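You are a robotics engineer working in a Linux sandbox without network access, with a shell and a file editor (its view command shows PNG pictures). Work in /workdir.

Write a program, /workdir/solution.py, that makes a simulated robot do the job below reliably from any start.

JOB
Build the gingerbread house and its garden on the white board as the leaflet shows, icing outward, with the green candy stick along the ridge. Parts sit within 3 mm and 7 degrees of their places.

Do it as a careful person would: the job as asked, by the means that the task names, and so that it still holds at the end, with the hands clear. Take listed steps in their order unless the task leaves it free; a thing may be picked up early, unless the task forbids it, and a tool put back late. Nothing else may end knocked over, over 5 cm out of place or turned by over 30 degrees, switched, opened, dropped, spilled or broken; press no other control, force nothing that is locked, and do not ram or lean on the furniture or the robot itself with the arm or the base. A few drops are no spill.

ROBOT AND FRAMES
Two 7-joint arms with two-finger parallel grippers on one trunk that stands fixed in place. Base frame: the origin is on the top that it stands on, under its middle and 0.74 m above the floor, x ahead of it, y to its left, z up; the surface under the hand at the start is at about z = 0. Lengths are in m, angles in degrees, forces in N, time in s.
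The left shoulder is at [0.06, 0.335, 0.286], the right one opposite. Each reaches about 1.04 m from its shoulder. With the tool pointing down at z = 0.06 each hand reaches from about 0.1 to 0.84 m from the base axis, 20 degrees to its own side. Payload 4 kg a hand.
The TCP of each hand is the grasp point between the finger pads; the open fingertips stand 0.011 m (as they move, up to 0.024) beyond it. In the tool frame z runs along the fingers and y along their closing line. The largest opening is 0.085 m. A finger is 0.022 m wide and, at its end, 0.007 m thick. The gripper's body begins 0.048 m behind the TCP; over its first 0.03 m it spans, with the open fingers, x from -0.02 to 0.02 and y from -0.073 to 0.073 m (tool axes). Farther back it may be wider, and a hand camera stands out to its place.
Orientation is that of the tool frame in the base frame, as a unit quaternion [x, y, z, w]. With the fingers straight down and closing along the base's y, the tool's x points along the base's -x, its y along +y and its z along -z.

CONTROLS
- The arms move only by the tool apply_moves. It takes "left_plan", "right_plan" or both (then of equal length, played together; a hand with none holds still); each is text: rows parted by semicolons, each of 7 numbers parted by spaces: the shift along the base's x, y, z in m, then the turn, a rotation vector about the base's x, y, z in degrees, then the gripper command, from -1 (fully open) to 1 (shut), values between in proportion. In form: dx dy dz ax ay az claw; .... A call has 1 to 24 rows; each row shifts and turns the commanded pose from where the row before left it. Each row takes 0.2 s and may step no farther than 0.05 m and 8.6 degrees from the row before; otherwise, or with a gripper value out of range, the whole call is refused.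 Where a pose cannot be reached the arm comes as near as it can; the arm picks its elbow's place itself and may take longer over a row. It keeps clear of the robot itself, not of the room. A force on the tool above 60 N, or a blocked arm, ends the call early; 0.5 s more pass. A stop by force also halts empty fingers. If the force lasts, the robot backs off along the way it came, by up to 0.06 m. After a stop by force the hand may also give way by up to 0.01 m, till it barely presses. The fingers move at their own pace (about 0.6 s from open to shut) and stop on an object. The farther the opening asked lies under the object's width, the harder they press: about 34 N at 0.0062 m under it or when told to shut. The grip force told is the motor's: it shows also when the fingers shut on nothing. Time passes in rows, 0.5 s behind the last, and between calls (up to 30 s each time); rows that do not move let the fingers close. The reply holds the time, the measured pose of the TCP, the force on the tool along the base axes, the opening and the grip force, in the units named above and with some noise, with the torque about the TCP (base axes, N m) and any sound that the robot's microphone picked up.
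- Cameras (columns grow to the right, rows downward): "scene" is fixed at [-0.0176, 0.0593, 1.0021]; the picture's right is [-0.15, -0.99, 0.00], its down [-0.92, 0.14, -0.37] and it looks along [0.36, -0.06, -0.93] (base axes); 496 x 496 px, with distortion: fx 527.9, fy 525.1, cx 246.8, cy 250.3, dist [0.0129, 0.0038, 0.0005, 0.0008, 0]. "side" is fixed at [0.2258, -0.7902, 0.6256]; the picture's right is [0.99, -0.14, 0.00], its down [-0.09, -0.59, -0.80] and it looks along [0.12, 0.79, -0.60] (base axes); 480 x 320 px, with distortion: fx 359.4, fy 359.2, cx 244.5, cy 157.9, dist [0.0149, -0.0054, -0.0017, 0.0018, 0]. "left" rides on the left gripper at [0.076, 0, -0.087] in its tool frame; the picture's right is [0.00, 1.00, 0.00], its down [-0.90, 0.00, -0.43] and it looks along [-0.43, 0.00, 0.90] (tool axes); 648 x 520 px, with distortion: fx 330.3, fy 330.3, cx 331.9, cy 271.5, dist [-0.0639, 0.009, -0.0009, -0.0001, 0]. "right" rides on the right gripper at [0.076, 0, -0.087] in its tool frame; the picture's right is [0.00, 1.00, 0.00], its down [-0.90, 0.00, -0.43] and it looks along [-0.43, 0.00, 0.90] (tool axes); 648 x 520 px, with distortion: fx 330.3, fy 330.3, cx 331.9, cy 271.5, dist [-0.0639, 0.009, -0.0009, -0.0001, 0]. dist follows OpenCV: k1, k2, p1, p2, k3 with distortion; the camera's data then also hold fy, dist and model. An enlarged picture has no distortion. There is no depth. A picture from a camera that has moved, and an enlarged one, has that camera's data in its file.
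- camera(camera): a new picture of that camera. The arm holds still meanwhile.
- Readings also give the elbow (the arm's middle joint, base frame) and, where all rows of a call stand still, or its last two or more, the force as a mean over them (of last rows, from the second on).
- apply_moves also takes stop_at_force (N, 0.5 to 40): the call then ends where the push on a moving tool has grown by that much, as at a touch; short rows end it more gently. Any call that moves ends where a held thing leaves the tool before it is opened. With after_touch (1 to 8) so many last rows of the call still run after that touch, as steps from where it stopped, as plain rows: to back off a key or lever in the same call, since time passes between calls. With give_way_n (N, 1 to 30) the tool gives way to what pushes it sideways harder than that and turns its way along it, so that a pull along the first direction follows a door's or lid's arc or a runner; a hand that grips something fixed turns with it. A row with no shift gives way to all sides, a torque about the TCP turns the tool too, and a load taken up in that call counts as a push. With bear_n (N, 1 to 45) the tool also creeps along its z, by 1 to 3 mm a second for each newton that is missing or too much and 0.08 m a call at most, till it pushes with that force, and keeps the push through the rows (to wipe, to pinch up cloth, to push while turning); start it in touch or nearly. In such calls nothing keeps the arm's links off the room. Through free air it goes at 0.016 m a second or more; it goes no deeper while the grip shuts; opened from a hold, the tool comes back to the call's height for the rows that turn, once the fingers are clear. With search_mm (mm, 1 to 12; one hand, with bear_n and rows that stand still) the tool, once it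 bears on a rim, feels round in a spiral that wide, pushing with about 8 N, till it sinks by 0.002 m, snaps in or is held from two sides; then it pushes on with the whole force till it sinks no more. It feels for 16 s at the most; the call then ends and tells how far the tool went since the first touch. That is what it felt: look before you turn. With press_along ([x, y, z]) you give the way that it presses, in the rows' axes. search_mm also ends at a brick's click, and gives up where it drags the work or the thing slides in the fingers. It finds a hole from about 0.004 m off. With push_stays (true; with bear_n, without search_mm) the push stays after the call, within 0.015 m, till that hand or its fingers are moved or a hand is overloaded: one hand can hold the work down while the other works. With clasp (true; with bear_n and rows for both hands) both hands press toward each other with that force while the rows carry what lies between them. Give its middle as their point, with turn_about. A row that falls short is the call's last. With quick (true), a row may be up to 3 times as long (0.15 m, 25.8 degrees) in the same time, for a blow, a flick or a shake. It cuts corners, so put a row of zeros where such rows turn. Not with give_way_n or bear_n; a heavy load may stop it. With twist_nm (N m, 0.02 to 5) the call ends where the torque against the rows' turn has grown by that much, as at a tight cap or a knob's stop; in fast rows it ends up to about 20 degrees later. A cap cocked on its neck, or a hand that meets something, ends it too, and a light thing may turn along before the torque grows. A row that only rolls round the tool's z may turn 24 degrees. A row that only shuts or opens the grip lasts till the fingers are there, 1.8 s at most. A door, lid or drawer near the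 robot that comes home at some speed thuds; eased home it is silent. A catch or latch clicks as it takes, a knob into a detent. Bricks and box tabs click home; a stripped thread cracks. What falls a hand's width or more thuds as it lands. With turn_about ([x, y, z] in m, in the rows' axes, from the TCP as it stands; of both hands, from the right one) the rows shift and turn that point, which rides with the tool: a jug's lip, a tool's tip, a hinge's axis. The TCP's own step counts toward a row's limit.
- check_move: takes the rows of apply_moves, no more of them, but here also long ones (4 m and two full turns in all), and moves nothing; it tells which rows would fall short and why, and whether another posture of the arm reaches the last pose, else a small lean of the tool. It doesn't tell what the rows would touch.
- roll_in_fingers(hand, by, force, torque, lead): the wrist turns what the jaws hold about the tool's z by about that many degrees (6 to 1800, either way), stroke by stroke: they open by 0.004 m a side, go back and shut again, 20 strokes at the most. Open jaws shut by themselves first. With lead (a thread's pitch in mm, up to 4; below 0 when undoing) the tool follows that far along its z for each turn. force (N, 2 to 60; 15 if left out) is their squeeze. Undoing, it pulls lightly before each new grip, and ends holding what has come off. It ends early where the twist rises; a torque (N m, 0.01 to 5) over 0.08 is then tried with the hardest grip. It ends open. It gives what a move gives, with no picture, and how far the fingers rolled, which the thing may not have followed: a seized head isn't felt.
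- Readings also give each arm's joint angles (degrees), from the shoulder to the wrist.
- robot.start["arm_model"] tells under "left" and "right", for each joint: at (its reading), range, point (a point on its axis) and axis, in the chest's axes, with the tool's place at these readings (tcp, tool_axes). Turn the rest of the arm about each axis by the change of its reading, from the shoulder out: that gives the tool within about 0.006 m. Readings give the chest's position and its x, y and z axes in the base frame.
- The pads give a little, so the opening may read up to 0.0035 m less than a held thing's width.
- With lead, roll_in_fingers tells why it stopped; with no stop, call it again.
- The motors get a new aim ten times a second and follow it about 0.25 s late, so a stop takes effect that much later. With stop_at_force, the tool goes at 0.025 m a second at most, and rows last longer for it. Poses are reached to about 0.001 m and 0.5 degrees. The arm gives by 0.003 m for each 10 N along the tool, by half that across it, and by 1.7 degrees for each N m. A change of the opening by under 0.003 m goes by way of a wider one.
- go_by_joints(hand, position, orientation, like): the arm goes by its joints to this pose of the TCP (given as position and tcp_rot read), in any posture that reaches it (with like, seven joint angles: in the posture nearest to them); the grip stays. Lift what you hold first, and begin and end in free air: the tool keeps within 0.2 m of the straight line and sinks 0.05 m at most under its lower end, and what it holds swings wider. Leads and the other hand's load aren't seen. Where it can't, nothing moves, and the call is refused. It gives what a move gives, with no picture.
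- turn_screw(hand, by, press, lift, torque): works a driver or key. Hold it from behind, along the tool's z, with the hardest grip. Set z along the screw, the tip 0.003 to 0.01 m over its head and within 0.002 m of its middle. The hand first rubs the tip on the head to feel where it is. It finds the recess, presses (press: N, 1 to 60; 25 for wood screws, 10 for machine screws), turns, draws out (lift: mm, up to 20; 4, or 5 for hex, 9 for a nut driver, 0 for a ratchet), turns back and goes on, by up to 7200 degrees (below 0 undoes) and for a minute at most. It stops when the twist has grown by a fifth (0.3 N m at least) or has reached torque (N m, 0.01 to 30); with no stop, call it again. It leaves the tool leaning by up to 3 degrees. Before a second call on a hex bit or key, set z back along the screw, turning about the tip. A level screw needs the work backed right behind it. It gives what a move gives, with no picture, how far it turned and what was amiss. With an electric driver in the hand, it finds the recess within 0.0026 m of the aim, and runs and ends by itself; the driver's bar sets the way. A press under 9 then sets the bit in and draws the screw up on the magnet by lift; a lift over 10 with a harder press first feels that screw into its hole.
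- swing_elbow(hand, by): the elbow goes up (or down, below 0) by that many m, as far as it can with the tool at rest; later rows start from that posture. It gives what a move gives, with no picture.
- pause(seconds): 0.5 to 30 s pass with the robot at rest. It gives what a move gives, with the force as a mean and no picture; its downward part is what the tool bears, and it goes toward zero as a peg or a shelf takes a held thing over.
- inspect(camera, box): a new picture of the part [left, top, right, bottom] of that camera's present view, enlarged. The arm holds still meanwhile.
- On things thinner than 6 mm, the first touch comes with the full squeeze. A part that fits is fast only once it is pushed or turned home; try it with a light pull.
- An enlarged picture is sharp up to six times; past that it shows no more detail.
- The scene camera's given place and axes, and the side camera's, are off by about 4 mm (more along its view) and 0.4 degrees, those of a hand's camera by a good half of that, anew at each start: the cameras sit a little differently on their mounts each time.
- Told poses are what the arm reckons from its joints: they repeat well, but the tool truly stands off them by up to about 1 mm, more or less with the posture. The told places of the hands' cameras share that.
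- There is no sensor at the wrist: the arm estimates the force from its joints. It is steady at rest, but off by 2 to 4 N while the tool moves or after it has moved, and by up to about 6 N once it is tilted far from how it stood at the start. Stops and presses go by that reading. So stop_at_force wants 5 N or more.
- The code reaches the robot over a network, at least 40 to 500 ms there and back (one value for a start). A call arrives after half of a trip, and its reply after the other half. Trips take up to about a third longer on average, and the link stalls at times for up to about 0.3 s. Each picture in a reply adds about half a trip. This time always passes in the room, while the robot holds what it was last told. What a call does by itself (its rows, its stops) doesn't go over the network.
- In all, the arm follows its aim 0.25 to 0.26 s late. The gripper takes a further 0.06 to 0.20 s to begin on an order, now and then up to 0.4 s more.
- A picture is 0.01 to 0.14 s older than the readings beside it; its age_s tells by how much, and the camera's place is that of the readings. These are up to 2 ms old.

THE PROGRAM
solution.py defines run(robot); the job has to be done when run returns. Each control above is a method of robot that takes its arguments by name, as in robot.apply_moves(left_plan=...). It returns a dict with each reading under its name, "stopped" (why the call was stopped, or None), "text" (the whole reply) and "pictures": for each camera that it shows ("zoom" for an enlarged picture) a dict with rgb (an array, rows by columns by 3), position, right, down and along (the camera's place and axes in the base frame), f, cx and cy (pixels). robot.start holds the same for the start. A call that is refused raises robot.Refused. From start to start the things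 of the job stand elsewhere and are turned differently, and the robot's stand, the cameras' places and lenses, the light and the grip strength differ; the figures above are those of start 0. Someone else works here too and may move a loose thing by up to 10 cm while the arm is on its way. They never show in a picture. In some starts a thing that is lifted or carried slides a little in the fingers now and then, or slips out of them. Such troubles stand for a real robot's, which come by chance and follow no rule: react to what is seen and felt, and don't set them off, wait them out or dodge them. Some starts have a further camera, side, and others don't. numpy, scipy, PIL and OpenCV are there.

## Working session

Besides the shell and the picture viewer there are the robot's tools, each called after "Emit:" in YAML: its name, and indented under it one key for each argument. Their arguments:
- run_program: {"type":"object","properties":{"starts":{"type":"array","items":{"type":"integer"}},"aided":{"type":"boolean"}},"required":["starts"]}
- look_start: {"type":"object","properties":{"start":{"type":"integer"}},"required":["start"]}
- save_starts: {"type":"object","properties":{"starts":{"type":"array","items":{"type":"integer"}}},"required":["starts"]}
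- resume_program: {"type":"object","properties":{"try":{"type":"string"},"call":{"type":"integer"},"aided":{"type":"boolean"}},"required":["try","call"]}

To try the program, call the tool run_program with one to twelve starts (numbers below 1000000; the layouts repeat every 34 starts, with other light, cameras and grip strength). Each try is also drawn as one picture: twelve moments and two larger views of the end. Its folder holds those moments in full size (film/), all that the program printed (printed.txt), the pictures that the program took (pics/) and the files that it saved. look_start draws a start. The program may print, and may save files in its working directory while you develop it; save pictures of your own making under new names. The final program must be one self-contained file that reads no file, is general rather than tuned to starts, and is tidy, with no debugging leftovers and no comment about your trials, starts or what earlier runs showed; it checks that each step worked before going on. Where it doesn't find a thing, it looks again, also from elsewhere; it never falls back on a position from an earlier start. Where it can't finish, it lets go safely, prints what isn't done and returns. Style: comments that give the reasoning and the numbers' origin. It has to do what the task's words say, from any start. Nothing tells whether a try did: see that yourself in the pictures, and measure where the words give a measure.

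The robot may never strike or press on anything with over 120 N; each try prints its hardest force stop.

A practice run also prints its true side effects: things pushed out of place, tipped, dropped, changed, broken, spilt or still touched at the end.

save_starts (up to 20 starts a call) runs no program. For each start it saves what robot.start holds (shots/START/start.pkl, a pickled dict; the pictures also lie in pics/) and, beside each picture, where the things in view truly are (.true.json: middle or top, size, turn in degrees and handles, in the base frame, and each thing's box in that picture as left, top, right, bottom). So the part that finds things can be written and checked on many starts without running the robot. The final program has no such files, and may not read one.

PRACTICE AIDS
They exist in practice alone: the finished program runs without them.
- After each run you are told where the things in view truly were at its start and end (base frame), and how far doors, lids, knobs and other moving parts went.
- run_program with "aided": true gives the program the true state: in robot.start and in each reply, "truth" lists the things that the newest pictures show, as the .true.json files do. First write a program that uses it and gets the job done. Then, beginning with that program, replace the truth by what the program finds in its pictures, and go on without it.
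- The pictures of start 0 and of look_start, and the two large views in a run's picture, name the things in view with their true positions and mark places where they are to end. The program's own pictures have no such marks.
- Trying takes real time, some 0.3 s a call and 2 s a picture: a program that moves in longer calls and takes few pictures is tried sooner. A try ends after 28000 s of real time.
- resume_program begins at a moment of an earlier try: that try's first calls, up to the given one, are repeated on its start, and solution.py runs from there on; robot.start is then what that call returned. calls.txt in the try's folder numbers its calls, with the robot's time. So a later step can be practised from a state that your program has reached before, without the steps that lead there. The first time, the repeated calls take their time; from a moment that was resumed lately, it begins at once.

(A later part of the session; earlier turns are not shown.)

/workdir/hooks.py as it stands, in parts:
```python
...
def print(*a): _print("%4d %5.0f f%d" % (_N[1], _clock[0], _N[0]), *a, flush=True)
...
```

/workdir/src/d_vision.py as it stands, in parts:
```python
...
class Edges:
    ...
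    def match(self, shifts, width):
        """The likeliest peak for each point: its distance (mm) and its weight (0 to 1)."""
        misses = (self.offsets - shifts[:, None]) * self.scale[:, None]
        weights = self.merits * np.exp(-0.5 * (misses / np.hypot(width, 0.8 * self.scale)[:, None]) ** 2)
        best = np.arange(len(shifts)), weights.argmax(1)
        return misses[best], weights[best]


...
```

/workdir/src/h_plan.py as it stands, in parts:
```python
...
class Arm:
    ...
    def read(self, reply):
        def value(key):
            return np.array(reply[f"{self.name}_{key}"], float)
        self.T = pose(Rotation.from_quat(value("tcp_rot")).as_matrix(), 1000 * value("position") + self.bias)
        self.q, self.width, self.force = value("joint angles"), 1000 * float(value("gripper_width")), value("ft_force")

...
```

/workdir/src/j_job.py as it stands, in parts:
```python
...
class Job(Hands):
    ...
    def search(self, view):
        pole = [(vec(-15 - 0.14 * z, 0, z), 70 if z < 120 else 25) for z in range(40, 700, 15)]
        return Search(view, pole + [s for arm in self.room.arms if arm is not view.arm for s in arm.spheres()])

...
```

Emit:
run_program:
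  starts: [2,3,5,8]

```text
start 2: the program crashed; ended at 182 s after 84 calls; force stops 0; side effects: none; picture: runs/010_start2/film.png
truly, at the start (base frame, m): slotted house board middle [0.287, 0.049, 0.01], turned 117.0 degrees; gingerbread side wall middle [0.192, 0.409, 0.047], turned -114.0 degrees; gingerbread door gable middle [0.275, 0.371, 0.064], turned -114.0 degrees; gingerbread roof middle [0.359, 0.333, 0.056], turned -114.0 degrees; gingerbread fence middle [0.241, -0.185, 0.034], turned -90.0 degrees; candy cane middle [0.272, -0.26, 0.044], turned 0.0 degrees; gingerbread side wall middle [0.233, 0.39, 0.047], turned -114.0 degrees; gingerbread window gable middle [0.317, 0.352, 0.064], turned -114.0 degrees; gingerbread roof middle [0.401, 0.314, 0.056], turned -114.0 degrees; gingerbread fence middle [0.287, -0.185, 0.034], turned -90.0 degrees; candy cane middle [0.332, -0.26, 0.044], turned 0.0 degrees; gingerbread door piece middle [0.195, -0.185, 0.04], turned -90.0 degrees; tabbed tree half middle [0.333, -0.185, 0.048], turned -90.0 degrees; pointed tree half middle [0.379, -0.185, 0.051], turned -90.0 degrees; lollipop middle [0.326, -0.35, 0.008], turned 145.0 degrees; candy stick middle [0.38, -0.26, 0.069], turned 0.0 degrees
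truly, at the end (base frame, m): slotted house board middle [0.287, 0.049, 0.01], turned 117.0 degrees; gingerbread side wall middle [0.295, -0.02, 0.045], turned 27.0 degrees; gingerbread door gable middle [0.268, 0.374, 0.064], turned -114.0 degrees; gingerbread roof middle [0.359, 0.333, 0.056], turned -114.0 degrees; gingerbread fence middle [0.241, -0.185, 0.034], turned -90.0 degrees; candy cane middle [0.272, -0.26, 0.044], turned 0.0 degrees; gingerbread side wall middle [0.263, 0.053, 0.052], turned -153.0 degrees; gingerbread window gable middle [0.258, 0.27, 0.02], turned -115.0 degrees; gingerbread roof middle [0.401, 0.314, 0.056], turned -114.0 degrees; gingerbread fence middle [0.287, -0.185, 0.034], turned -90.0 degrees; candy cane middle [0.332, -0.26, 0.044], turned 0.0 degrees; gingerbread door piece middle [0.195, -0.185, 0.04], turned -90.0 degrees; tabbed tree half middle [0.333, -0.185, 0.048], turned -90.0 degrees; pointed tree half middle [0.379, -0.185, 0.051], turned -90.0 degrees; lollipop middle [0.326, -0.35, 0.008], turned 145.0 degrees; candy stick middle [0.38, -0.26, 0.069], turned 0.0 degrees
ine [ 0.2 -0.3  0.5 -0.1 -0.1  0.1]
  36   102 f10   line [ 0.2  0.  -0.6 -0.1  0.   0.3]
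  37   104 f10  in stopped in row 7 (left hand): the force  left 0.4 [ 0.2  0.2 -0.4  0.1  0.2 -0.3] [-0.7  0.2 -1.7]
  40   108 f11  after [ 0.2 -1.3 -0.4  0.2  0.   0.1 -0.9 -0.4 -0.4  0.1 -0.2  0.2] [   0.97 1240.38] [  1.   232.38]
  40   108 f11 plan right wall left 1.66 [ 0.5   0.   -0.87]
  43   119 f12  pre [ 0.2 -0.  -0.1  0.   0.1  0.  -0.1 -0.2 -0.   0.1 -0.   0. ] [  1.   494.33] [  0.96 264.32]
  45   124 f12  at [-1.  -0.1  0.2 -0.4  0.3  0.1]
  46   126 f12  grip 6.0 [-1.9  0.9  3.1]
  48   128 f13  held [-0.09 -0.16  0.27 -0.02 -0.83 -0.08] [  0.73 160.82]
  50   134 f14  hover [-0.3  3.   0.3 -0.3 -0.2  0.1 -1.1 -0.1 -0.   0.  -3.2 -0.1] [  1.   846.09] [  0.75 171.8 ]
  51   136 f14   line [-0.8 -0.1 -1.3  0.   0.2  0.1]
  52   137 f14   line [-0.9  0.6 -4.5 -0.1  0.   0.1]
  53   139 f14   line [-0.5  0.8 -3.4  0.5 -0.1 -0.2]
  54   141 f14  in None left -3.2 [ 0.2  0.7  3.2  0.2 -0.3 -0. ] [-0.4 -0.7  1.4]
  57   145 f15  after [-0.   0.7 -0.4 -0.1 -0.1  0.   0.2  0.6  2.5  0.3  3.8  0. ] [   0.99 1174.5 ] [  0.98 304.01]
  57   145 f15 plan window gable right 1.14 [-0.26  0.   -0.97]
  64   169 f16  pre [ 1.2 -0.5  0.4 -0.   0.1 -0.4  0.3 -0.1  0.  -0.1  0.   0.1] [  1.   565.14] [  0.73 264.7 ]
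  66   175 f16  at [ 0.5  0.2  0.4  0.  -0.2  0.2]
  67   176 f16  grip 6.5 [-0.5 -1.1  1.2]
  69   178 f17  held [-0.26  0.08 -0.93  0.02 -0.21  0.01] [  0.99 183.63]
  70   182 f17 window gable: the right arm was stopped: stopped in row 9 (right hand): the held thing left the tool; the commanded pose is now the measured one
Traceback (most recent call last):
  File "solution.py", line 1503, in run
    job.install(seat)
    ~~~~~~~~~~~^^^^^^
  File "solution.py", line 1491, in install
    return self.place(part, placing, where, base)
           ~~~~~~~~~~^^^^^^^^^^^^^^^^^^^^^^^^^^^^
  File "solution.py", line 1460, in place
    self.travel(arm, stop.before)
    ~~~~~~~~~~~^^^^^^^^^^^^^^^^^^
  File "solution.py", line 1203, in travel
    raise Failed(f"the {arm.name} arm was stopped: {stopped}")
<run_path>.Failed: the right arm was stopped: stopped in row 9 (right hand): the held thing left the tool; the commanded pose is now the measured one

start 3: the program ran to its end; ended at 560 s after 337 calls; force stops 0; side effects: gh door broken; gh lolly broken; picture: runs/010_start3/film.png
truly, at the start (base frame, m): slotted house board middle [0.35, 0.149, 0.01], turned -16.0 degrees; gingerbread side wall middle [0.26, 0.397, 0.047], turned -92.0 degrees; gingerbread door gable middle [0.352, 0.393, 0.064], turned -92.0 degrees; gingerbread roof middle [0.444, 0.39, 0.056], turned -92.0 degrees; gingerbread fence middle [0.209, -0.118, 0.034], turned -100.0 degrees; candy cane middle [0.227, -0.197, 0.044], turned -10.0 degrees; gingerbread side wall middle [0.306, 0.395, 0.047], turned -92.0 degrees; gingerbread window gable middle [0.398, 0.391, 0.064], turned -92.0 degrees; gingerbread roof middle [0.49, 0.388, 0.056], turned -92.0 degrees;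 gingerbread fence middle [0.254, -0.126, 0.034], turned -100.0 degrees; candy cane middle [0.286, -0.207, 0.044], turned -10.0 degrees; gingerbread door piece middle [0.163, -0.11, 0.04], turned -100.0 degrees; tabbed tree half middle [0.299, -0.134, 0.048], turned -100.0 degrees; pointed tree half middle [0.345, -0.141, 0.051], turned -100.0 degrees; lollipop middle [0.072, 0.131, 0.008], turned 62.0 degrees; candy stick middle [0.333, -0.215, 0.069], turned -10.0 degrees
truly, at the end (base frame, m): slotted house board middle [0.35, 0.149, 0.01], turned -16.0 degrees; gingerbread side wall middle [0.293, 0.192, 0.045], turned -105.0 degrees; gingerbread door gable middle [0.32, 0.138, 0.073], turned -16.0 degrees; gingerbread roof middle [0.299, 0.192, 0.096], turned -105.0 degrees; gingerbread fence middle [0.252, 0.092, 0.032], turned -16.0 degrees; candy cane middle [0.269, 0.112, 0.046], turned 167.0 degrees; gingerbread side wall middle [0.37, 0.169, 0.045], turned 75.0 degrees; gingerbread window gable middle [0.342, 0.224, 0.073], turned 164.0 degrees; gingerbread roof middle [0.381, 0.169, 0.089], turned 62.0 degrees; gingerbread fence middle [0.355, 0.063, 0.032], turned 164.0 degrees; candy cane middle [0.351, 0.09, 0.046], turned -7.0 degrees; gingerbread door piece middle [0.164, -0.111, 0.039], turned -99.0 degrees; tabbed tree half middle [0.442, 0.158, 0.046], turned 164.0 degrees; pointed tree half middle [0.443, 0.159, 0.06], turned -106.0 degrees; lollipop middle [0.072, 0.131, 0.008], turned 62.0 degrees; candy stick middle [0.364, 0.187, 0.103], turned -27.0 degrees
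3   467 f55  at [ 0.  -0.3  0.1 -0.  -0.3  0. ]
 244   468 f55  grip 30.0 [ 1.5  0.  -0.1]
 246   470 f56  held [-0.14  0.02  0.39 -0.   -1.1  -1.  ] [  0.65 187.06]
 249   479 f57  hover [ 0.9  0.9 -0.  -0.   0.2  0.  -0.5  0.1  0.2 -0.  -4.3  0.7] [  0.98 569.57] [  0.59 186.38]
 250   480 f57   line [ 0.2 -0.3 -0.2  0.1  0.   0.4]
 251   481 f57   line [-0.3  0.3  0.   0.2  0.  -0.1]
 252   482 f57   line [-0.3  0.3  0.  -0.3 -0.3 -0. ]
 253   484 f57  in stopped in row 8 (left hand): the force  left 1.4 [ 0.6 -0.6 -1.4  0.1  0.1  0.1] [-0.7 -2.2 -2.3]
 256   487 f58  after [ 0.   0.3 -0.2  0.   0.1 -0.1 -0.2  0.3 -0.2 -0.6  0.4 -0.3] [  1.   682.27] [  0.67 192.82]
 256   487 f58 plan right cane left 1.72 [ 0.    0.26 -0.97]
 258   491 f59  pre [-1.3  0.5  0.3  0.   0.  -0.1 -0.1 -0.  -0.  -0.6 -0.5 -6.2] [  1.   695.99] [  0.79 194.59]
 258   491 f59 right cane: it has moved
 258   491 f59 plan right cane left 1.51 [ 0.    0.26 -0.97]
 260   492 f60  pre [-0.   0.4 -0.2  0.   0.   0.  -0.1 -0.  -0.  -0.2  0.3 -0.4] [  1.   693.68] [  0.77 201.49]
 262   497 f60  at [ 0.2 -0.2  0.3  0.  -0.   0.4]
 263   498 f60  grip 29.7 [-0.4  0.4 -0.9]
 265   500 f61  held [-0.23 -0.12  0.66  0.01 -1.42 -2.88] [  0.84 185.35]
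 267   504 f62  hover [-0.3  0.   0.3  0.1 -0.1  0.  -0.2 -0.1  0.5  0.1 -1.4 -6.8] [  0.97 601.79] [  0.59 186.48]
 268   505 f62   line [-0.3 -0.4  0.2  0.2 -0.1  0. ]
 269   506 f62   line [ 0.5  0.5 -0.5 -0.1  0.3  0.1]
 270   507 f62   line [-0.2  0.1  0.7  0.1 -0.  -0.4]
 271   509 f62  in stopped in row 4 (left hand): the force  left 12.7 [  0.5   0.2 -12.7   0.1  -0.4  -0.4] [-0.4 -0.6  0.4]
 274   512 f63  after [-0.6 -0.7  1.   0.3 -0.4 -0.   1.5  0.1  1.   0.1  2.1  0. ] [  0.96 663.64] [  0.64 199.64]
 274   512 f63 plan lollipop left 1.82 [-0.71  0.   -0.71]
 276   517 f64 lollipop [ 98. 117.  13.] 0.09 [ 0.94 -0.31  0.17] [-4.2  2.7 -1.3 -0.3 -0.5 -0.3] [  0.85 110.96]
 276   517 f64 lollipop: it has moved
 276   517 f64 plan lollipop right 2.08 [-0.87  0.   -0.5 ]
 282   538 f65 lollipop [ 96. 118.  13.] 0.3 [ 0.86 -0.49  0.12] [ 0.3 -0.1 -1.6  0.9  2.   0.2] [  1.   259.95]
 282   538 f65 lollipop: it has moved
 282   538 f65 plan lollipop right 1.99 [-0.87  0.   -0.5 ]
 284   541 f66 lollipop [ 96. 118.  13.] 0.3 [ 0.86 -0.49  0.13] [ 0.  -0.1 -1.7  1.   1.4  0.3] [  1.   265.54]
 286   545 f66  at [ 0.3 -0.1 -0.1 -0.1  0.2  0.1]
 287   547 f66  grip 16.5 [ 1.3 -1.1 -0.6]
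 289   549 f66 lollipop: the fingers closed to 37.5 mm

start 5: the program crashed; ended at 164 s after 92 calls; force stops 0; side effects: gh gable0 is still touched; picture: runs/010_start5/film.png
truly, at the start (base frame, m): slotted house board middle [0.363, -0.102, 0.01], turned -80.0 degrees; gingerbread side wall middle [0.175, 0.15, 0.047], turned -83.0 degrees; gingerbread door gable middle [0.266, 0.161, 0.064], turned -83.0 degrees; gingerbread roof middle [0.358, 0.172, 0.056], turned -83.0 degrees; gingerbread fence middle [0.3, -0.348, 0.034], turned -89.0 degrees; candy cane middle [0.332, -0.423, 0.044], turned 1.0 degrees; gingerbread side wall middle [0.221, 0.156, 0.047], turned -83.0 degrees; gingerbread window gable middle [0.312, 0.167, 0.064], turned -83.0 degrees; gingerbread roof middle [0.403, 0.178, 0.056], turned -83.0 degrees; gingerbread fence middle [0.346, -0.347, 0.034], turned -89.0 degrees; candy cane middle [0.392, -0.422, 0.044], turned 1.0 degrees; gingerbread door piece middle [0.254, -0.349, 0.04], turned -89.0 degrees; tabbed tree half middle [0.392, -0.347, 0.048], turned -89.0 degrees; pointed tree half middle [0.437, -0.346, 0.051], turned -89.0 degrees; lollipop middle [0.085, -0.426, 0.008], turned 126.0 degrees; candy stick middle [0.44, -0.421, 0.069], turned 1.0 degrees
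truly, at the end (base frame, m): slotted house board middle [0.363, -0.102, 0.01], turned -80.0 degrees; gingerbread side wall middle [0.175, 0.15, 0.047], turned -83.0 degrees; gingerbread door gable middle [0.287, 0.0, 0.955], turned 127.0 degrees; gingerbread roof middle [0.358, 0.172, 0.056], turned -83.0 degrees; gingerbread fence middle [0.3, -0.348, 0.034], turned -89.0 degrees; candy cane middle [0.332, -0.423, 0.044], turned 1.0 degrees; gingerbread side wall middle [0.221, 0.156, 0.047], turned -83.0 degrees; gingerbread window gable middle [0.312, 0.167, 0.064], turned -83.0 degrees; gingerbread roof middle [0.403, 0.178, 0.056], turned -83.0 degrees; gingerbread fence middle [0.346, -0.347, 0.034], turned -89.0 degrees; candy cane middle [0.392, -0.422, 0.044], turned 1.0 degrees; gingerbread door piece middle [0.254, -0.349, 0.04], turned -89.0 degrees; tabbed tree half middle [0.392, -0.347, 0.048], turned -89.0 degrees; pointed tree half middle [0.437, -0.346, 0.051], turned -89.0 degrees; lollipop middle [0.085, -0.426, 0.008], turned 126.0 degrees; candy stick middle [0.44, -0.421, 0.069], turned 1.0 degrees
an right wall right 0.42 [ 0.  0. -1.]
  60   134 f12  pre [ 0.  -0.1 -0.2  0.   0.  -0.1 -0.  -0.  -0.   0.  -0.   0. ] [  0.43 338.52] [  0.   272.44]
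  62   138 f12  at [-0.3 -0.2  0.1  0.1 -0.1 -0.3]
  63   139 f12  grip 0.0 [ 0.1 -0.1 -0.7]
  65   142 f12 right wall: the fingers closed to 18.0 mm
  65   142 f12 plan window gable right 0.4 [ 0.  0. -1.]
  67   145 f13  pre [-0.1  0.3 -1.1  0.  -0.2  0.1  0.2 -0.1  0.  -0.   0.   0.1] [  0.64 286.43] [  0.88 203.43]
  69   150 f13  at [ 0.4  0.4 -0.1  0.3  0.4  0.2]
  70   152 f13  grip 6.5 [-0.1 -0.5  1.6]
  72   154 f14  held [-0.22 -0.1  -0.7   0.09 -0.53 -0.07] [  0.97 169.01]
  74   160 f14    * go_by_joints 
  75   163 f14    * go_by_joints 
  75   163 f14 window gable: the right arm refused its way: it found no way there; nothing moved
Traceback (most recent call last):
  File "solution.py", line 1172, in by_joints
    reply = self.call("go_by_joints", hand=arm.name, position=(T[:3, 3] / 1000).tolist(),
  File "solution.py", line 1533, in _call2
    r = _call(self, control, **a); _clock[0] = r.get("clock", _clock[0]); _N[1] += 1
  File "solution.py", line 1131, in call
    reply = getattr(self.robot, control)(**arguments)
Refused: it found no way there; nothing moved

During handling of the above exception, another exception occurred:

Traceback (most recent call last):
  File "solution.py", line 1503, in run
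    job.install(seat)
    ~~~~~~~~~~~^^^^^^
  File "solution.py", line 1491, in install
    return self.place(part, placing, where, base)
           ~~~~~~~~~~^^^^^^^^^^^^^^^^^^^^^^^^^^^^
  File "solution.py", line 1460, in place
    self.travel(arm, stop.before)
    ~~~~~~~~~~~^^^^^^^^^^^^^^^^^^
  File "solution.py", line 1207, in travel
    self.by_joints(arm, q)
    ~~~~~~~~~~~~~~^^^^^^^^
  File "solution.py", line 1175, in by_joints
    raise Failed(f"the {arm.name} arm refused its way: {refusal}")
<run_path>.Failed: the right arm refused its way: it found no way there; nothing moved

start 8: the program ran to its end; ended at 656 s after 352 calls; force stops 0; side effects: gh roof1 broken; picture: runs/010_start8/film.png
truly, at the start (base frame, m): slotted house board middle [0.335, -0.043, 0.01], turned -11.0 degrees; gingerbread side wall middle [0.152, 0.221, 0.047], turned -81.0 degrees; gingerbread door gable middle [0.243, 0.236, 0.064], turned -81.0 degrees; gingerbread roof middle [0.334, 0.251, 0.056], turned -81.0 degrees; gingerbread fence middle [0.322, -0.301, 0.034], turned -73.0 degrees; candy cane middle [0.374, -0.363, 0.044], turned 17.0 degrees; gingerbread side wall middle [0.198, 0.228, 0.047], turned -81.0 degrees; gingerbread window gable middle [0.288, 0.243, 0.064], turned -81.0 degrees; gingerbread roof middle [0.379, 0.258, 0.056], turned -81.0 degrees; gingerbread fence middle [0.366, -0.287, 0.034], turned -73.0 degrees; candy cane middle [0.431, -0.346, 0.044], turned 17.0 degrees; gingerbread door piece middle [0.278, -0.314, 0.04], turned -73.0 degrees; tabbed tree half middle [0.41, -0.274, 0.048], turned -73.0 degrees; pointed tree half middle [0.454, -0.26, 0.051], turned -73.0 degrees; lollipop middle [0.044, -0.168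, 0.008], turned -73.0 degrees; candy stick middle [0.477, -0.332, 0.069], turned 17.0 degrees
truly, at the end (base frame, m): slotted house board middle [0.336, -0.043, 0.01], turned -11.0 degrees; gingerbread side wall middle [0.459, -0.032, 0.055], turned 169.0 degrees; gingerbread door gable middle [0.358, -0.035, 0.072], turned 84.0 degrees; gingerbread roof middle [0.385, 0.027, 0.064], turned -176.0 degrees; gingerbread fence middle [0.322, -0.301, 0.034], turned -73.0 degrees; candy cane middle [0.374, -0.363, 0.044], turned 17.0 degrees; gingerbread side wall middle [0.287, -0.011, 0.049], turned -102.0 degrees; gingerbread window gable middle [0.305, -0.064, 0.107], turned -7.0 degrees; gingerbread roof middle [0.279, 0.028, 0.057], turned -99.0 degrees; gingerbread fence middle [0.366, -0.287, 0.034], turned -73.0 degrees; candy cane middle [0.431, -0.346, 0.044], turned 17.0 degrees; gingerbread door piece middle [0.278, -0.314, 0.04], turned -73.0 degrees; tabbed tree half middle [0.41, -0.274, 0.048], turned -73.0 degrees; pointed tree half middle [0.454, -0.26, 0.051], turned -73.0 degrees; lollipop middle [0.044, -0.168, 0.008], turned -73.0 degrees; candy stick middle [0.477, -0.332, 0.069], turned 17.0 degrees
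.   0. ] [  0.5 357.1] [  0.73 145.53]
 243   506 f48  at [-0.6  0.6  0.  -0.3 -0.  -0.1]
 244   508 f48  grip 0.0 [2.1 0.3 0.7]
 246   510 f48 right fence: the fingers closed to 17.9 mm
 246   510 f48 plan right fence right 0.35 [ 0.  0. -1.]
 248   512 f49  pre [ 0.1 -0.1 -0.7  0.  -0.   0.   0.1  0.  -0.   0.2  0.   0.1] [  0.49 360.31] [  0.73 145.88]
 250   517 f49  at [ 0.3 -0.4 -0.3  0.3 -0.2  0.1]
 251   519 f49  grip 0.0 [ 0.2 -1.3  0.1]
 253   522 f49 right fence: the fingers closed to 17.9 mm
 253   522 f49 plan left cane right 4.46 [ 0.   -0.26 -0.97]
 255   524 f50  pre [ 0.6 -0.2  0.1  0.  -0.  -0.2 -0.1  0.   0.  -0.1 -4.1 -0.1] [  0.42 428.61] [  0.07 114.17]
 255   524 f50 left cane: it has moved
 255   524 f50 plan left cane left 4.01 [ 0.   -0.5  -0.87]
 261   546 f51  pre [ 1.8 -1.4 -0.6  0.  -0.   0.1 -0.  -0.   0.   0.3 -0.2 -0.3] [  0.51 315.25] [  0.   220.24]
 263   552 f51  at [-0.  -0.4 -0.1  0.4  0.1 -0.1]
 264   554 f51  grip 0.0 [ 0.1 -0.6  1.5]
 266   556 f51 left cane: the fingers closed to 44.5 mm
 266   556 f51 plan left cane left 3.82 [ 0.   -0.5  -0.87]
 268   558 f52  pre [ 0.6 -0.1 -0.3  0.   0.  -0.  -0.   0.  -0.  -0.  -0.   0. ] [  0.5  312.98] [  0.   218.68]
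 270   563 f52  at [-0.6  0.3  0.4  0.   0.3  0.1]
 271   564 f52  grip 0.0 [-0.6 -0.4  1.9]
 273   567 f52 left cane: the fingers closed to 43.7 mm
 273   567 f52 plan right cane right 1.14 [ 0.  0. -1.]
 280   590 f53  pre [-1.4 -2.4 -0.8  0.  -0.  -0.1  0.   0.   0.   0.   0.   0. ] [  0.34 187.25] [  0.   126.74]
 282   595 f53  at [-0.1 -0.4 -0.1 -0.  -0.  -0.1]
 283   596 f53  grip 0.0 [ 2.  -0.4 -0.3]
 285   599 f53 right cane: the fingers closed to 18.7 mm
 285   599 f53 plan right cane right 0.69 [ 0.  0. -1.]
 287   600 f54  pre [-0.3 -0.3 -0.1 -0.  -0.  -0.   0.   0.   0.   0.   0.   0. ] [  0.16 138.78] [  0.   122.42]
 289   606 f54  at [ 0.3 -0.1  0.9 -0.  -0.  -0.1]
 290   607 f54  grip 0.0 [ 1.9 -1.5 -1.8]
 292   610 f54 right cane: the fingers closed to 18.7 mm
 292   610 f54 plan right cane right 0.69 [ 0.  0. -1.]
 294   612 f55  pre [-0.1 -0.1 -0.2  0.  -0.  -0.2  0.   0.   0.   0.   0.   0. ] [  0.08 132.75] [  0.   122.49]
 296   617 f55  at [-0.5 -0.7 -0.5 -0.1  0.4 -0.4]
 297   618 f55  grip 0.0 [ 0.  -1.8 -1.7]
 299   621 f55 right cane: the fingers closed to 18.7 mm
 299   621 f55 lollipop: no arm can take it to its place
 299   621 f55 lollipop: no arm can take it to its place
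 299   621 f55 lollipop: no arm can take it to its place
```

```bash
cd /workdir && grep -v "  line" runs/010_start3/printed.txt | cut -c1-170 | head -n 118
```

```text
   6    23 f0 found [np.float64(3.0), np.float64(2.72), np.float64(2.95), np.float64(1.46)]
   7    23 f2 large rack [np.float64(0.72), np.float64(0.63)]
   8    23 f4 small rack [np.float64(0.91), np.float64(0.54)]
  13    39 f5 calibrated right [-0.74  1.39  3.4   0.27 -0.11  0.33] [0.89 1.  ]
  20    61 f6 calibrated left [-0.91  0.03  1.73 -0.27  0.07 -0.12] [0.87 1.  ]
  21    61 f7 lollipop [ 96. 117.  13.] 0.3 [ 0.86 -0.49  0.13] [-0.3  0.1 -0.2  0.8  1.3  0.4] [  1.   236.47]
  21    61 f7 plan left wall right 1.0 [-0.26  0.   -0.97]
  28    86 f8  pre [ 0.5 -0.1 -0.4 -0.  -0.1  0.  -0.1 -0.  -0.  -0.  -0.  -0.1] [  1.   453.23] [  0.85 273.3 ]
  30    91 f8  at [-0.3  0.3 -0.2  0.2  0.1  0.3]
  31    92 f8  grip 4.8 [ 3.1 -0.5  0.3]
  33    95 f9  held [-0.3   0.03  0.18 -0.    0.25  0.03] [  0.56 123.33]
  35    98 f10  hover [-0.4 -0.8 -0.5  0.   0.  -0.1 -0.4  0.1  0.2 -0.   0.1  0.1] [  1.   636.54] [  0.55 126.18]
  39   104 f10  in stopped in row 7 (right hand): the force left 0.6 [-0.3 -0.2 -0.6 -0.   0.2 -0.1] [0.6 0.  2.1]
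  42   107 f11  after [ 0.1 -0.  -0.4 -0.   0.1  0.   0.  -0.3  0.2 -0.2 -0.   1.3] [   0.99 1065.19] [  0.71 274.49]
  42   107 f11 plan right wall left 1.53 [ 0.26  0.   -0.97]
  47   125 f12  pre [ 1.3 -0.2  0.2 -0.1 -0.1  0.1 -0.   0.  -0.   0.  -0.   0. ] [  1.   452.42] [  0.78 268.51]
  49   129 f12  at [ 0.4 -0.3 -0.2  0.   0.1 -0.2]
  50   130 f12  grip 4.8 [ 1.7  0.4 -0.1]
  52   132 f13  held [-0.21  0.13 -0.49  0.01 -0.09  0.  ] [  0.61 116.49]
  55   142 f14  hover [ 0.6  0.8  0.9 -0.  -0.1  0.1 -0.3  0.2 -0.4 -0.  -0.4  0.1] [  1.  942.5] [  0.55 135.76]
  59   147 f14  in stopped in row 7 (left hand): the force  left 0.2 [ 0.7 -0.1 -0.2 -0.  -0.2 -0. ] [-2.4  0.1  1.1]
  62   150 f15  after [-0.4 -0.1  0.2 -0.  -0.1 -0.   0.6 -0.7 -0.7 -0.  -0.2  0.4] [   1.   1282.93] [  0.77 273.9 ]
  62   150 f15 plan window gable left 0.47 [ 0.  0. -1.]
  65   158 f16  pre [-0.4 -0.5 -0.1  0.1 -0.1 -0.1  0.3 -0.4  0.  -0.3  0.   0.3] [  1.  600.3] [  0.67 247.87]
  67   163 f16  at [-0.2 -0.1  0.1 -0.2  0.2  0. ]
  68   164 f16  grip 5.3 [0.6 0.2 0.2]
  70   166 f17  held [ 0.44  0.3   0.11 -0.11  2.06  0.21] [  0.62 168.84]
  72   172 f18  hover [ 0.4 -0.6  0.3  0.   0.3 -0.   0.  -0.  -0.8 -0.  -0.  -0. ] [   0.97 1088.82] [  0.95 112.93]
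  76   179 f18  in stopped in row 17 (left hand): the force left -0.4 [-0.1  0.4  0.4  0.   0.1  0.1] [1.1 0.4 0.7]
  79   182 f19  after [ 0.2 -0.1 -0.1  0.   0.2 -0.1 -0.  -0.3  0.   0.   0.2 -0.2] [   0.96 1073.17] [  0.7  167.55]
  79   182 f19 plan door gable left 0.7 [ 0.  0. -1.]
  81   186 f20  pre [-0.7  0.8  0.  -0.1  0.1  0.1 -0.4  0.3  0.  -0.1 -0.   0.7] [  1.   585.84] [  0.86 251.02]
  83   190 f20  at [-0.6 -0.1  0.4 -0.1 -0.  -0. ]
  84   192 f20  grip 4.8 [0.5 0.3 0.6]
  86   194 f21  held [-0.55  0.24  0.02 -0.09 -0.95  0.16] [  0.77 161.7 ]
  88   199 f22  hover [-0.4  0.4 -0.1 -0.1  0.1 -0.  -0.1  0.3 -0.8 -0.1 -0.1  0.2] [  0.95 905.87] [  0.73 117.61]
  92   206 f22  in stopped in row 16 (left hand): the force left 0.1 [-0.3  0.3 -0.1  0.1  0.1  0.3] [-1.9  1.1  0.8]
  95   209 f23  after [ 0.1  0.1 -0.  -0.   0.  -0.   0.5  0.4 -1.7  0.3 -4.2 -1.2] [  0.97 928.73] [  0.66 199.23]
  95   209 f23 plan door left 1.47 [ 0.    0.34 -0.94]
  97   212 f24  pre [-0.7  0.1  0.3  0.1  0.1  0.1  0.1  0.  -0.   0.3  0.   0. ] [  1.   460.24] [ 0.68 96.45]
  99   217 f24  at [-0.5 -0.   0.1  0.  -0.   0. ]
 100   218 f24  grip 22.7 [ 0.  -0.4  0.9]
 102   220 f24 door: the fingers closed to 43.7 mm
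 102   220 f24 plan door left 1.22 [ 0.    0.34 -0.94]
 104   222 f25  pre [ 0.5  0.2  0.   0.   0.   0.  -0.   0.1 -0.  -0.3 -0.  -0. ] [  1.   458.25] [ 0.34 99.46]
 106   226 f25  at [-0.5  0.5  0.2 -0.   0.   0. ]
 107   227 f25  grip 21.3 [ 0.7 -0.3  0.1]
 109   230 f25 door: the fingers closed to 42.8 mm
 109   230 f25 plan door left 1.2 [ 0.    0.34 -0.94]
 111   231 f26  pre [-0.1 -0.   0.1  0.   0.   0.   0.   0.  -0.  -0.   0.  -0. ] [  1.   464.02] [ 0.27 96.61]
 113   235 f26  at [ 0.  -0.  -0.2 -0.  -0.1  0. ]
 114   237 f26  grip 20.4 [-0.1  0.7  0.6]
 116   239 f26 door: the fingers closed to 43.1 mm
 116   239 f26 plan tabbed tree half left 0.45 [ 0.  0. -1.]
 119   244 f27  pre [ 0.9  0.9 -0.6 -0.1 -0.   0.   0.1  0.   0.   0.1  0.   0.1] [  0.99 706.58] [  1.   162.55]
 121   249 f27  at [ 0.   0.3  0.6  0.  -0.1  0.2]
 122   250 f27  grip 4.5 [ 1.3  0.2 -0.9]
 124   252 f28  held [ 0.09 -0.07  0.07  0.03 -0.18 -0.03] [  0.36 126.11]
 126   257 f29  hover [-1.1 -0.3  0.   0.1 -0.1  0.1 -0.1 -0.   0.   0.  -0.3 -0. ] [  0.99 629.95] [  0.16 122.74]
 130   262 f29  in stopped in row 6 (left hand): the force  left 0.7 [ 0.6  0.  -0.7 -0.1 -0.   0.3] [-0.5 -1.   1.6]
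 133   265 f30  after [ 0.1 -0.3  0.1 -0.  -0.1 -0.   1.  -0.   0.3  1.2  0.1 -3. ] [  0.99 673.96] [  0.73 163.14]
 133   265 f30 plan pointed tree half left 0.9 [ 0.  0. -1.]
 135   269 f31  pre [ 0.2  0.1 -0.1 -0.  -0.1 -0.1 -0.1  0.1 -0.   0.5 -0.  -0.3] [  1.   691.96] [  1.   129.16]
 137   274 f31  at [-0.1 -0.4  0.2 -0.   0.2  0.3]
 138   275 f31  grip 4.5 [1.4 0.5 0.2]
 140   277 f32  held [ 0.22 -0.25  0.05  0.25  0.18 -0.11] [  0.82 133.56]
 142   281 f33  hover [ 0.9 -0.6 -0.7 -0.2 -0.1  0.2  0.1  0.1  0.3 -0.1 -0.3  0. ] [   1.   1066.47] [ 0.57 77.22]
 146   289 f33  in stopped in row 17 (left hand): the force left 1.2 [-0.6 -0.3 -1.2 -0.2  0.  -0.1] [ 1.1  0.  -0.7]
 149   292 f34  after [ 0.1 -0.3 -0.2 -0.1  0.  -0.  -0.4  0.5 -0.3  1.6  0.8 -1.8] [   1.   1016.82] [  0.61 103.13]
 149   292 f34 plan left roof left 0.35 [ 0.  0. -1.]
 151   295 f35  pre [ 0.6 -0.2  0.3  0.3 -0.2  0.   0.1  0.   0.  -0.3  0.  -0.1] [  1.   614.95] [  0.73 269.12]
 153   299 f35  at [ 0.3 -0.3 -0.7  0.2 -0.2  0.4]
 154   300 f35  grip 4.8 [0.9 0.9 0.7]
 156   302 f36  held [0.3  0.05 0.1  0.03 1.07 0.01] [  0.58 121.93]
 158   308 f37  hover [ 1.1  0.9  1.4 -0.  -0.1 -0.  -0.8  0.2  0.2  0.  -1.6  0.2] [  0.96 598.14] [  0.55 115.7 ]
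 162   313 f37  in None left -1.6 [-1.5  0.2  0.8 -0.3 -0.   0.1] [-1.2  0.5  4. ]
 165   317 f38  after [-1.4 -0.4  0.5  0.2  0.1  0.1 -0.4 -0.  -0.2 -1.8  0.  -0.3] [  0.99 760.81] [  0.8  170.87]
 165   317 f38 plan right roof left 2.0 [-0.87  0.   -0.5 ]
 167   321 f39  pre [ 0.3  0.6 -1.  -0.1  0.  -0.1  0.1  0.2 -0.   0.2 -0.   0.2] [  1.   677.82] [  0.95 270.48]
 169   326 f39  at [-0.4  0.5  0.3  0.   0.1  0.2]
 170   327 f39  grip 5.3 [-0.5  0.3  1.1]
 172   329 f40  held [-1.54 -0.21  0.66  0.08 -5.88 -0.12] [  0.87 203.46]
 175   339 f41  hover [ 3.1 -0.2 -2.9 -0.2 -0.2 -0.3 -0.1  0.4  0.7 -0.2  0.1  0.3] [  0.73 230.12] [  0.58 214.03]
 179   344 f41  in stopped in row 6 (left hand): the force  left 5.4 [-3.2  0.9 -4.4  0.6  0.3 -0.3] [-0.1  0.5  3.3]
 182   347 f42  after [-2.5 -0.   1.7  0.2  0.1  0.2  0.5 -3.2 -2.5 -2.  -0.  -1.2] [  0.95 502.86] [  0.69 103.59]
 182   347 f42 plan candy stick left 1.58 [-0.71  0.   -0.71]
 185   356 f43  pre [-0.7 -0.8  0.5  0.  -0.1  0.1  0.   0.1  0.   0.3  0.3  0. ] [  1.   501.58] [  0.6  246.59]
 187   360 f43  at [ 0.1 -0.3  0.2 -0.3 -0.1  0.1]
 188   361 f43  grip 10.9 [ 2.1  1.4 -0.6]
 190   364 f44  held [-0.18  0.09 -0.   -0.1  -0.59  0.08] [  0.62 214.11]
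 193   371 f45  hover [-0.2  0.2 -0.3 -0.1  0.1  0.2  0.2  0.1  0.2 -0.2 -0.5  0.1] [  0.96 384.88] [  0.93 195.08]
 198   377 f45  in None left 48.3 [  -8.     2.4  -48.3  -31.4 -108.6    0.6] [ 0.1 -0.4  0. ]
 201   380 f46  after [-0.2  0.1  2.  -0.4  0.1 -0.2  2.6 -3.7  0.4 -1.3 -1.1 -0.1] [  0.89 547.31] [  0.53 246.81]
 201   380 f46 plan left fence right 2.31 [ 0.26  0.   -0.97]
 206   395 f47  pre [-0.3 -0.4 -1.  -0.1  0.2 -0.2  0.   0.  -0.   0.1  0.  -0.1] [  1.   558.53] [  1.   157.41]
 208   400 f47  at [-0.5  0.1 -0.6 -0.1 -0.2 -0.2]
 209   401 f47  grip 4.8 [-0.3  0.  -2.4]
 211   403 f48  held [-0.74 -0.02 -0.43  0.02 -0.05 -0.01] [ 0.76 88.2 ]
 213   408 f49  hover [ 0.6  0.7 -2.4  0.  -0.  -0.1 -0.7 -0.1 -0.4  0.   0.5 -0. ] [  1.   352.83] [ 0.86 88.14]
 217   413 f49  in None left -1.4 [ 0.6 -0.5  1.4  0.2  0.2  0.1] [0.5 0.  3.3]
 220   416 f50  after [ 0.4 -0.4 -0.4 -0.  -0.  -0.2 -0.1  0.8 -0.9 -0.1  0.1 -0.3] [  0.99 455.46] [  0.71 150.99]
 220   416 f50 plan right fence right 1.96 [ 0.26  0.   -0.97]
 222   420 f51  pre [ 0.1 -0.   0.3 -0.   0.1 -0.  -0.  -0.  -0.   0.1 -0.   0. ] [  1.   677.06] [  1.   157.73]
 224   424 f51  at [-0.1 -0.1 -0.5 -0.1  0.2 -0.1]
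 225   425 f51  grip 5.3 [ 1.7  1.3 -0.3]
 227   428 f52  held [-0.43 -0.   -0.1   0.01 -0.18  0.  ] [ 0.96 91.87]
 229   433 f53  hover [-2.4  0.6  0.4  0.1 -0.2  0.4 -0.4  0.1 -0.2  0.   0.1  0.1] [  0.96 250.55] [ 0.93 87.49]
 233   438 f53  in None left -0.2 [-0.4 -0.5  0.3 -0.   0.1 -0.1] [ 0.4 -1.3  3.7]
 236   441 f54  after [ 1.   0.1  0.7  0.3 -0.4 -0.1  0.2 -1.2 -0.9  0.6  0.8  0.6] [  0.94 438.01] [  0.78 170.47]
 236   441 f54 plan left cane left 1.85 [ 0.   -0.26 -0.97]
 241   462 f55  pre [ 0.5  0.6  0.6  0.2 -0.   0.2  0.1 -0.  -0.  -1.3 -2.6 -3.3] [  1.   443.83] [  0.65 195.22]
 243   467 f55  at [ 0.  -0.3  0.1 -0.  -0.3  0. ]
 244   468 f55  grip 30.0 [ 1.5  0.  -0.1]
 246   470 f56  held [-0.14  0.02  0.39 -0.   -1.1  -1.  ] [  0.65 187.06]
 249   479 f57  hover [ 0.9  0.9 -0.  -0.   0.2  0.  -0.5  0.1  0.2 -0.  -4.3  0.7] [  0.98 569.57] [  0.59 186.38]
 253   484 f57  in stopped in row 8 (left hand): the force  left 1.4 [ 0.6 -0.6 -1.4  0.1  0.1  0.1] [-0.7 -2.2 -2.3]
 256   487 f58  after [ 0.   0.3 -0.2  0.   0.1 -0.1 -0.2  0.3 -0.2 -0.6  0.4 -0.3] [  1.   682.27] [  0.67 192.82]
 256   487 f58 plan right cane left 1.72 [ 0.    0.26 -0.97]
```

View /workdir/runs/010_start3/film.png

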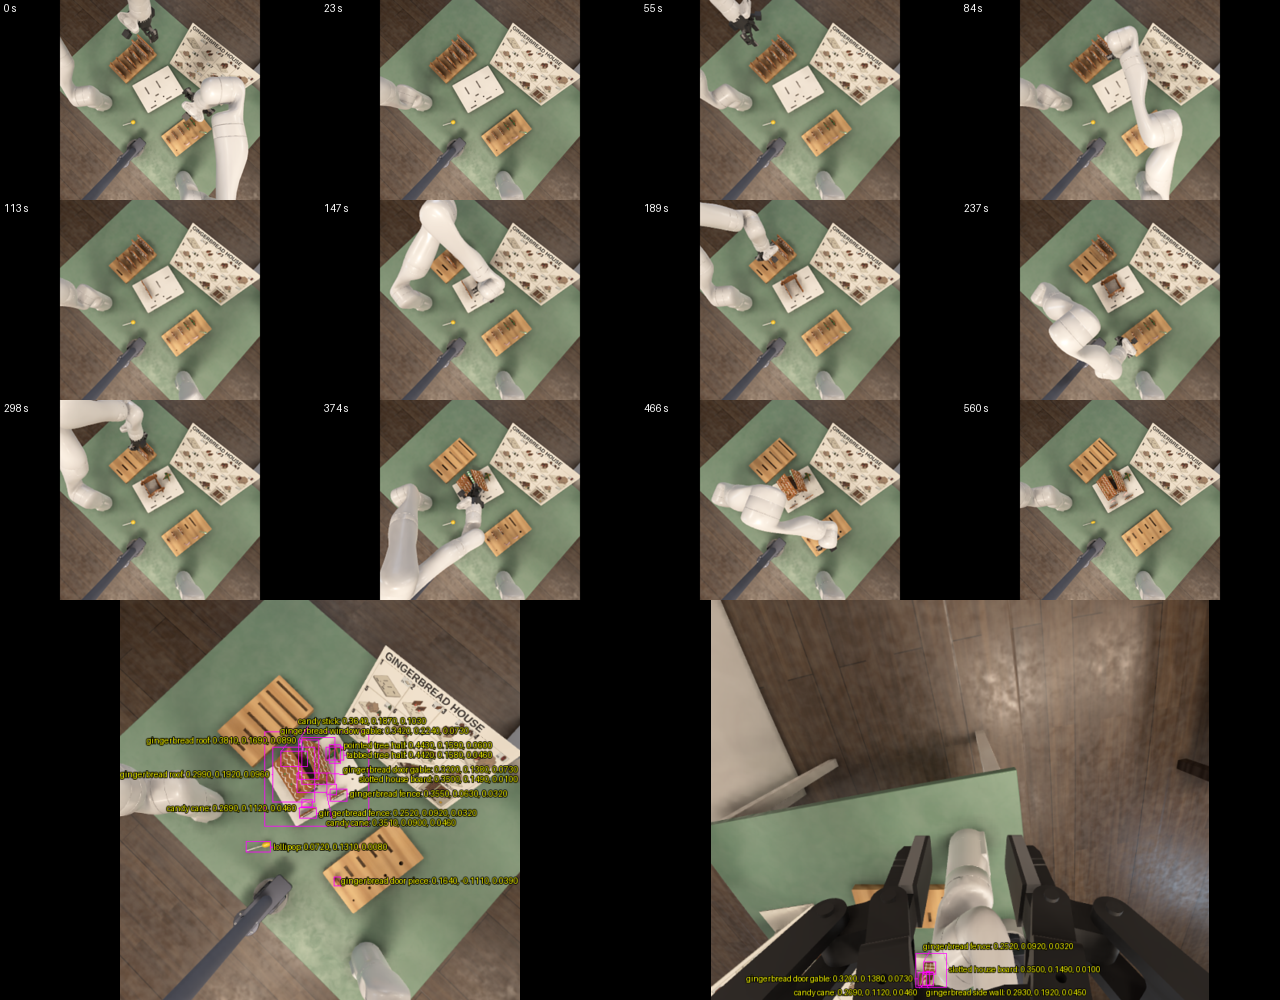

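```bash
cd /workdir && cat > lg.py <<'E'
import sys,re,glob
def calls(run,s):
    t=open(f'/workdir/runs/{run:03d}_start{s}/log.txt').read()
    out={}
    for m in re.finditer(r'^(\d+) (\w+) (\{.*?)\n -> (.*?)(?=^\d+ \w+ \{|\Z)',t,re.S|re.M):
        out[int(m[1])]=(m[2],m[3],m[4])
    return out
if __name__=='__main__':
    c=calls(int(sys.argv[1]),int(sys.argv[2])); pat=sys.argv[3]
    for a in sys.argv[4:]:
        lo,_,hi=a.partition('-')
        for n in range(int(lo),int(hi or lo)+1):
            k,args,text=c[n]
            print(n,k,' | '.join(l.replace('left_','l ').replace('right_','r ') for l in text.splitlines() if re.search(pat,l) or not re.match(r'(left|right|chest|clock)',l)))
E
python lg.py 10 3 'width|grasp' 31 50 68 84 100 107 114 122 188 244 263 287 288; grep -h -i -E "sound|crack|snap|thud|click" runs/010_start*/log.txt | sort | uniq -c; grep -h "grip" runs/010_start{2,5,8}/printed.txt | cut -c1-60 | head -20; python lg.py 10 2 'width|grasp' 28 29 46 47 49 67 68 70;  python lg.py 10 3 'left_pos|left_tcp|left_joint' 192-198
python - <<'E'
import cv2,numpy as np
ims=[cv2.imread(f'runs/010_start3/fits/{n:03d}.jpg') for n in (24,25,41,42,45,66)]
ims=[cv2.resize(i,None,fx=.55,fy=.55,interpolation=cv2.INTER_AREA) for i in ims]
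cv2.imwrite('v/a.png',np.vstack([np.hstack(ims[:3]),np.hstack(ims[3:])]))
E
```

```text
31 apply_moves l gripper_width: 0.0851 | l grasp_force: 0.0 | r gripper_width: 0.0048 | r grasp_force: 42.0
50 apply_moves l gripper_width: 0.0048 | l grasp_force: 41.9 | r gripper_width: 0.0129 | r grasp_force: 0.0
68 apply_moves l gripper_width: 0.0053 | l grasp_force: 42.7 | r gripper_width: 0.0129 | r grasp_force: 0.0
84 apply_moves l gripper_width: 0.0048 | l grasp_force: 43.2 | r gripper_width: 0.0129 | r grasp_force: 0.1
100 apply_moves l gripper_width: 0.0227 | l grasp_force: 38.4 | r gripper_width: 0.0129 | r grasp_force: 0.2
107 apply_moves l gripper_width: 0.0213 | l grasp_force: 44.6 | r gripper_width: 0.0129 | r grasp_force: 0.0
114 apply_moves l gripper_width: 0.0204 | l grasp_force: 44.4 | r gripper_width: 0.0129 | r grasp_force: 0.1
122 apply_moves l gripper_width: 0.0045 | l grasp_force: 41.9 | r gripper_width: 0.0129 | r grasp_force: 0.1
188 apply_moves l gripper_width: 0.0109 | l grasp_force: 45.4 | r gripper_width: 0.0129 | r grasp_force: 0.0
244 apply_moves l gripper_width: 0.03 | l grasp_force: 44.8 | r gripper_width: 0.0129 | r grasp_force: 0.0
263 apply_moves l gripper_width: 0.0297 | l grasp_force: 44.7 | r gripper_width: 0.0129 | r grasp_force: 0.0
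287 apply_moves l gripper_width: 0.0372 | l grasp_force: 0.0 | r gripper_width: 0.0165 | r grasp_force: 44.5
288 apply_moves l gripper_width: 0.0372 | l grasp_force: 0.0 | r gripper_width: 0.0375 | r grasp_force: 0.0
  28    84 f8  grip 6.5 [-0.7  0.7  2.8]
  46   126 f12  grip 6.0 [-1.9  0.9  3.1]
  67   176 f16  grip 6.5 [-0.5 -1.1  1.2]
  28    88 f7  grip 0.0 [ 0.5 -0.1 -1. ]
  35    98 f8  grip 0.0 [0.3 0.5 1.3]
  42   109 f9  grip 0.0 [ 0.   1.5 -0.2]
  49   119 f10  grip 0.0 [-0.2  0.4  1. ]
  56   129 f11  grip 0.0 [-1.1 -0.2 -1.1]
  63   139 f12  grip 0.0 [ 0.1 -0.1 -0.7]
  70   152 f13  grip 6.5 [-0.1 -0.5  1.6]
  27    81 f8  grip 6.0 [-0.5 -0.1  0.1]
  43   106 f12  grip 6.0 [ 0.1 -0.8 -2. ]
  61   144 f16  grip 6.0 [ 1.5 -0.6  0.4]
  78   174 f20  grip 6.0 [ 0.7  0.  -1.4]
  98   219 f24  grip 0.0 [ 0.2 -1.1  0.1]
 105   230 f25  grip 0.0 [-0.4 -1.9  0.9]
 113   248 f26  grip 0.0 [-0.4 -0.8 -0.1]
 122   275 f27  grip 6.0 [-1.2  1.2 -1.2]
 139   306 f31  grip 0.0 [ 0.7 -0.7  0.6]
 146   317 f32  grip 0.0 [-0.7 -0.5 -0.8]
28 apply_moves l gripper_width: 0.0065 | l grasp_force: 22.2 | r gripper_width: 0.0853 | r grasp_force: 0.1
29 apply_moves l gripper_width: 0.0065 | l grasp_force: 22.2 | r gripper_width: 0.0853 | r grasp_force: 0.1
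46 apply_moves l gripper_width: 0.006 | l grasp_force: 21.2 | r gripper_width: 0.0853 | r grasp_force: 0.1
47 apply_moves l gripper_width: 0.006 | l grasp_force: 21.8 | r gripper_width: 0.0853 | r grasp_force: 0.0
49 apply_moves l gripper_width: 0.006 | l grasp_force: 21.6 | r gripper_width: 0.0853 | r grasp_force: 0.1
67 apply_moves l gripper_width: 0.0127 | l grasp_force: 0.0 | r gripper_width: 0.0065 | r grasp_force: 22.1
68 apply_moves l gripper_width: 0.0127 | l grasp_force: 0.1 | r gripper_width: 0.0065 | r grasp_force: 22.0
70 apply_moves l gripper_width: 0.0127 | l grasp_force: 0.1 | r gripper_width: 0.0 | r grasp_force: 18.8 | stopped in row 9 (right hand): the held thing left the tool; the commanded pose is now the measured one
192 apply_moves l position: [0.3244, 0.148, 0.1717] | l tcp_rot: [0.741, 0.553, 0.305, -0.23] | l joint angles: [72.4, 35.0, 14.6, 105.7, 24.6, 74.1, -145.6]
193 camera taken
194 apply_moves l position: [0.3226, 0.1481, 0.1619] | l tcp_rot: [0.63, 0.623, 0.463, 0.016] | l joint angles: [112.6, 44.6, 50.8, 123.7, 25.4, 48.1, -175.5]
195 apply_moves l position: [0.3228, 0.1479, 0.1618] | l tcp_rot: [0.63, 0.623, 0.463, 0.015] | l joint angles: [112.5, 44.5, 50.7, 123.6, 25.4, 48.2, -175.4]
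196 apply_moves l position: [0.3228, 0.1479, 0.1618] | l tcp_rot: [0.63, 0.623, 0.463, 0.015] | l joint angles: [112.5, 44.5, 50.7, 123.6, 25.4, 48.2, -175.4]
197 apply_moves l position: [0.3228, 0.1479, 0.1618] | l tcp_rot: [0.63, 0.623, 0.463, 0.015] | l joint angles: [112.5, 44.5, 50.7, 123.6, 25.4, 48.2, -175.4]
198 apply_moves l position: [0.3228, 0.1479, 0.1618] | l tcp_rot: [0.63, 0.623, 0.463, 0.015] | l joint angles: [112.5, 44.5, 50.7, 123.6, 25.4, 48.2, -175.4]
```

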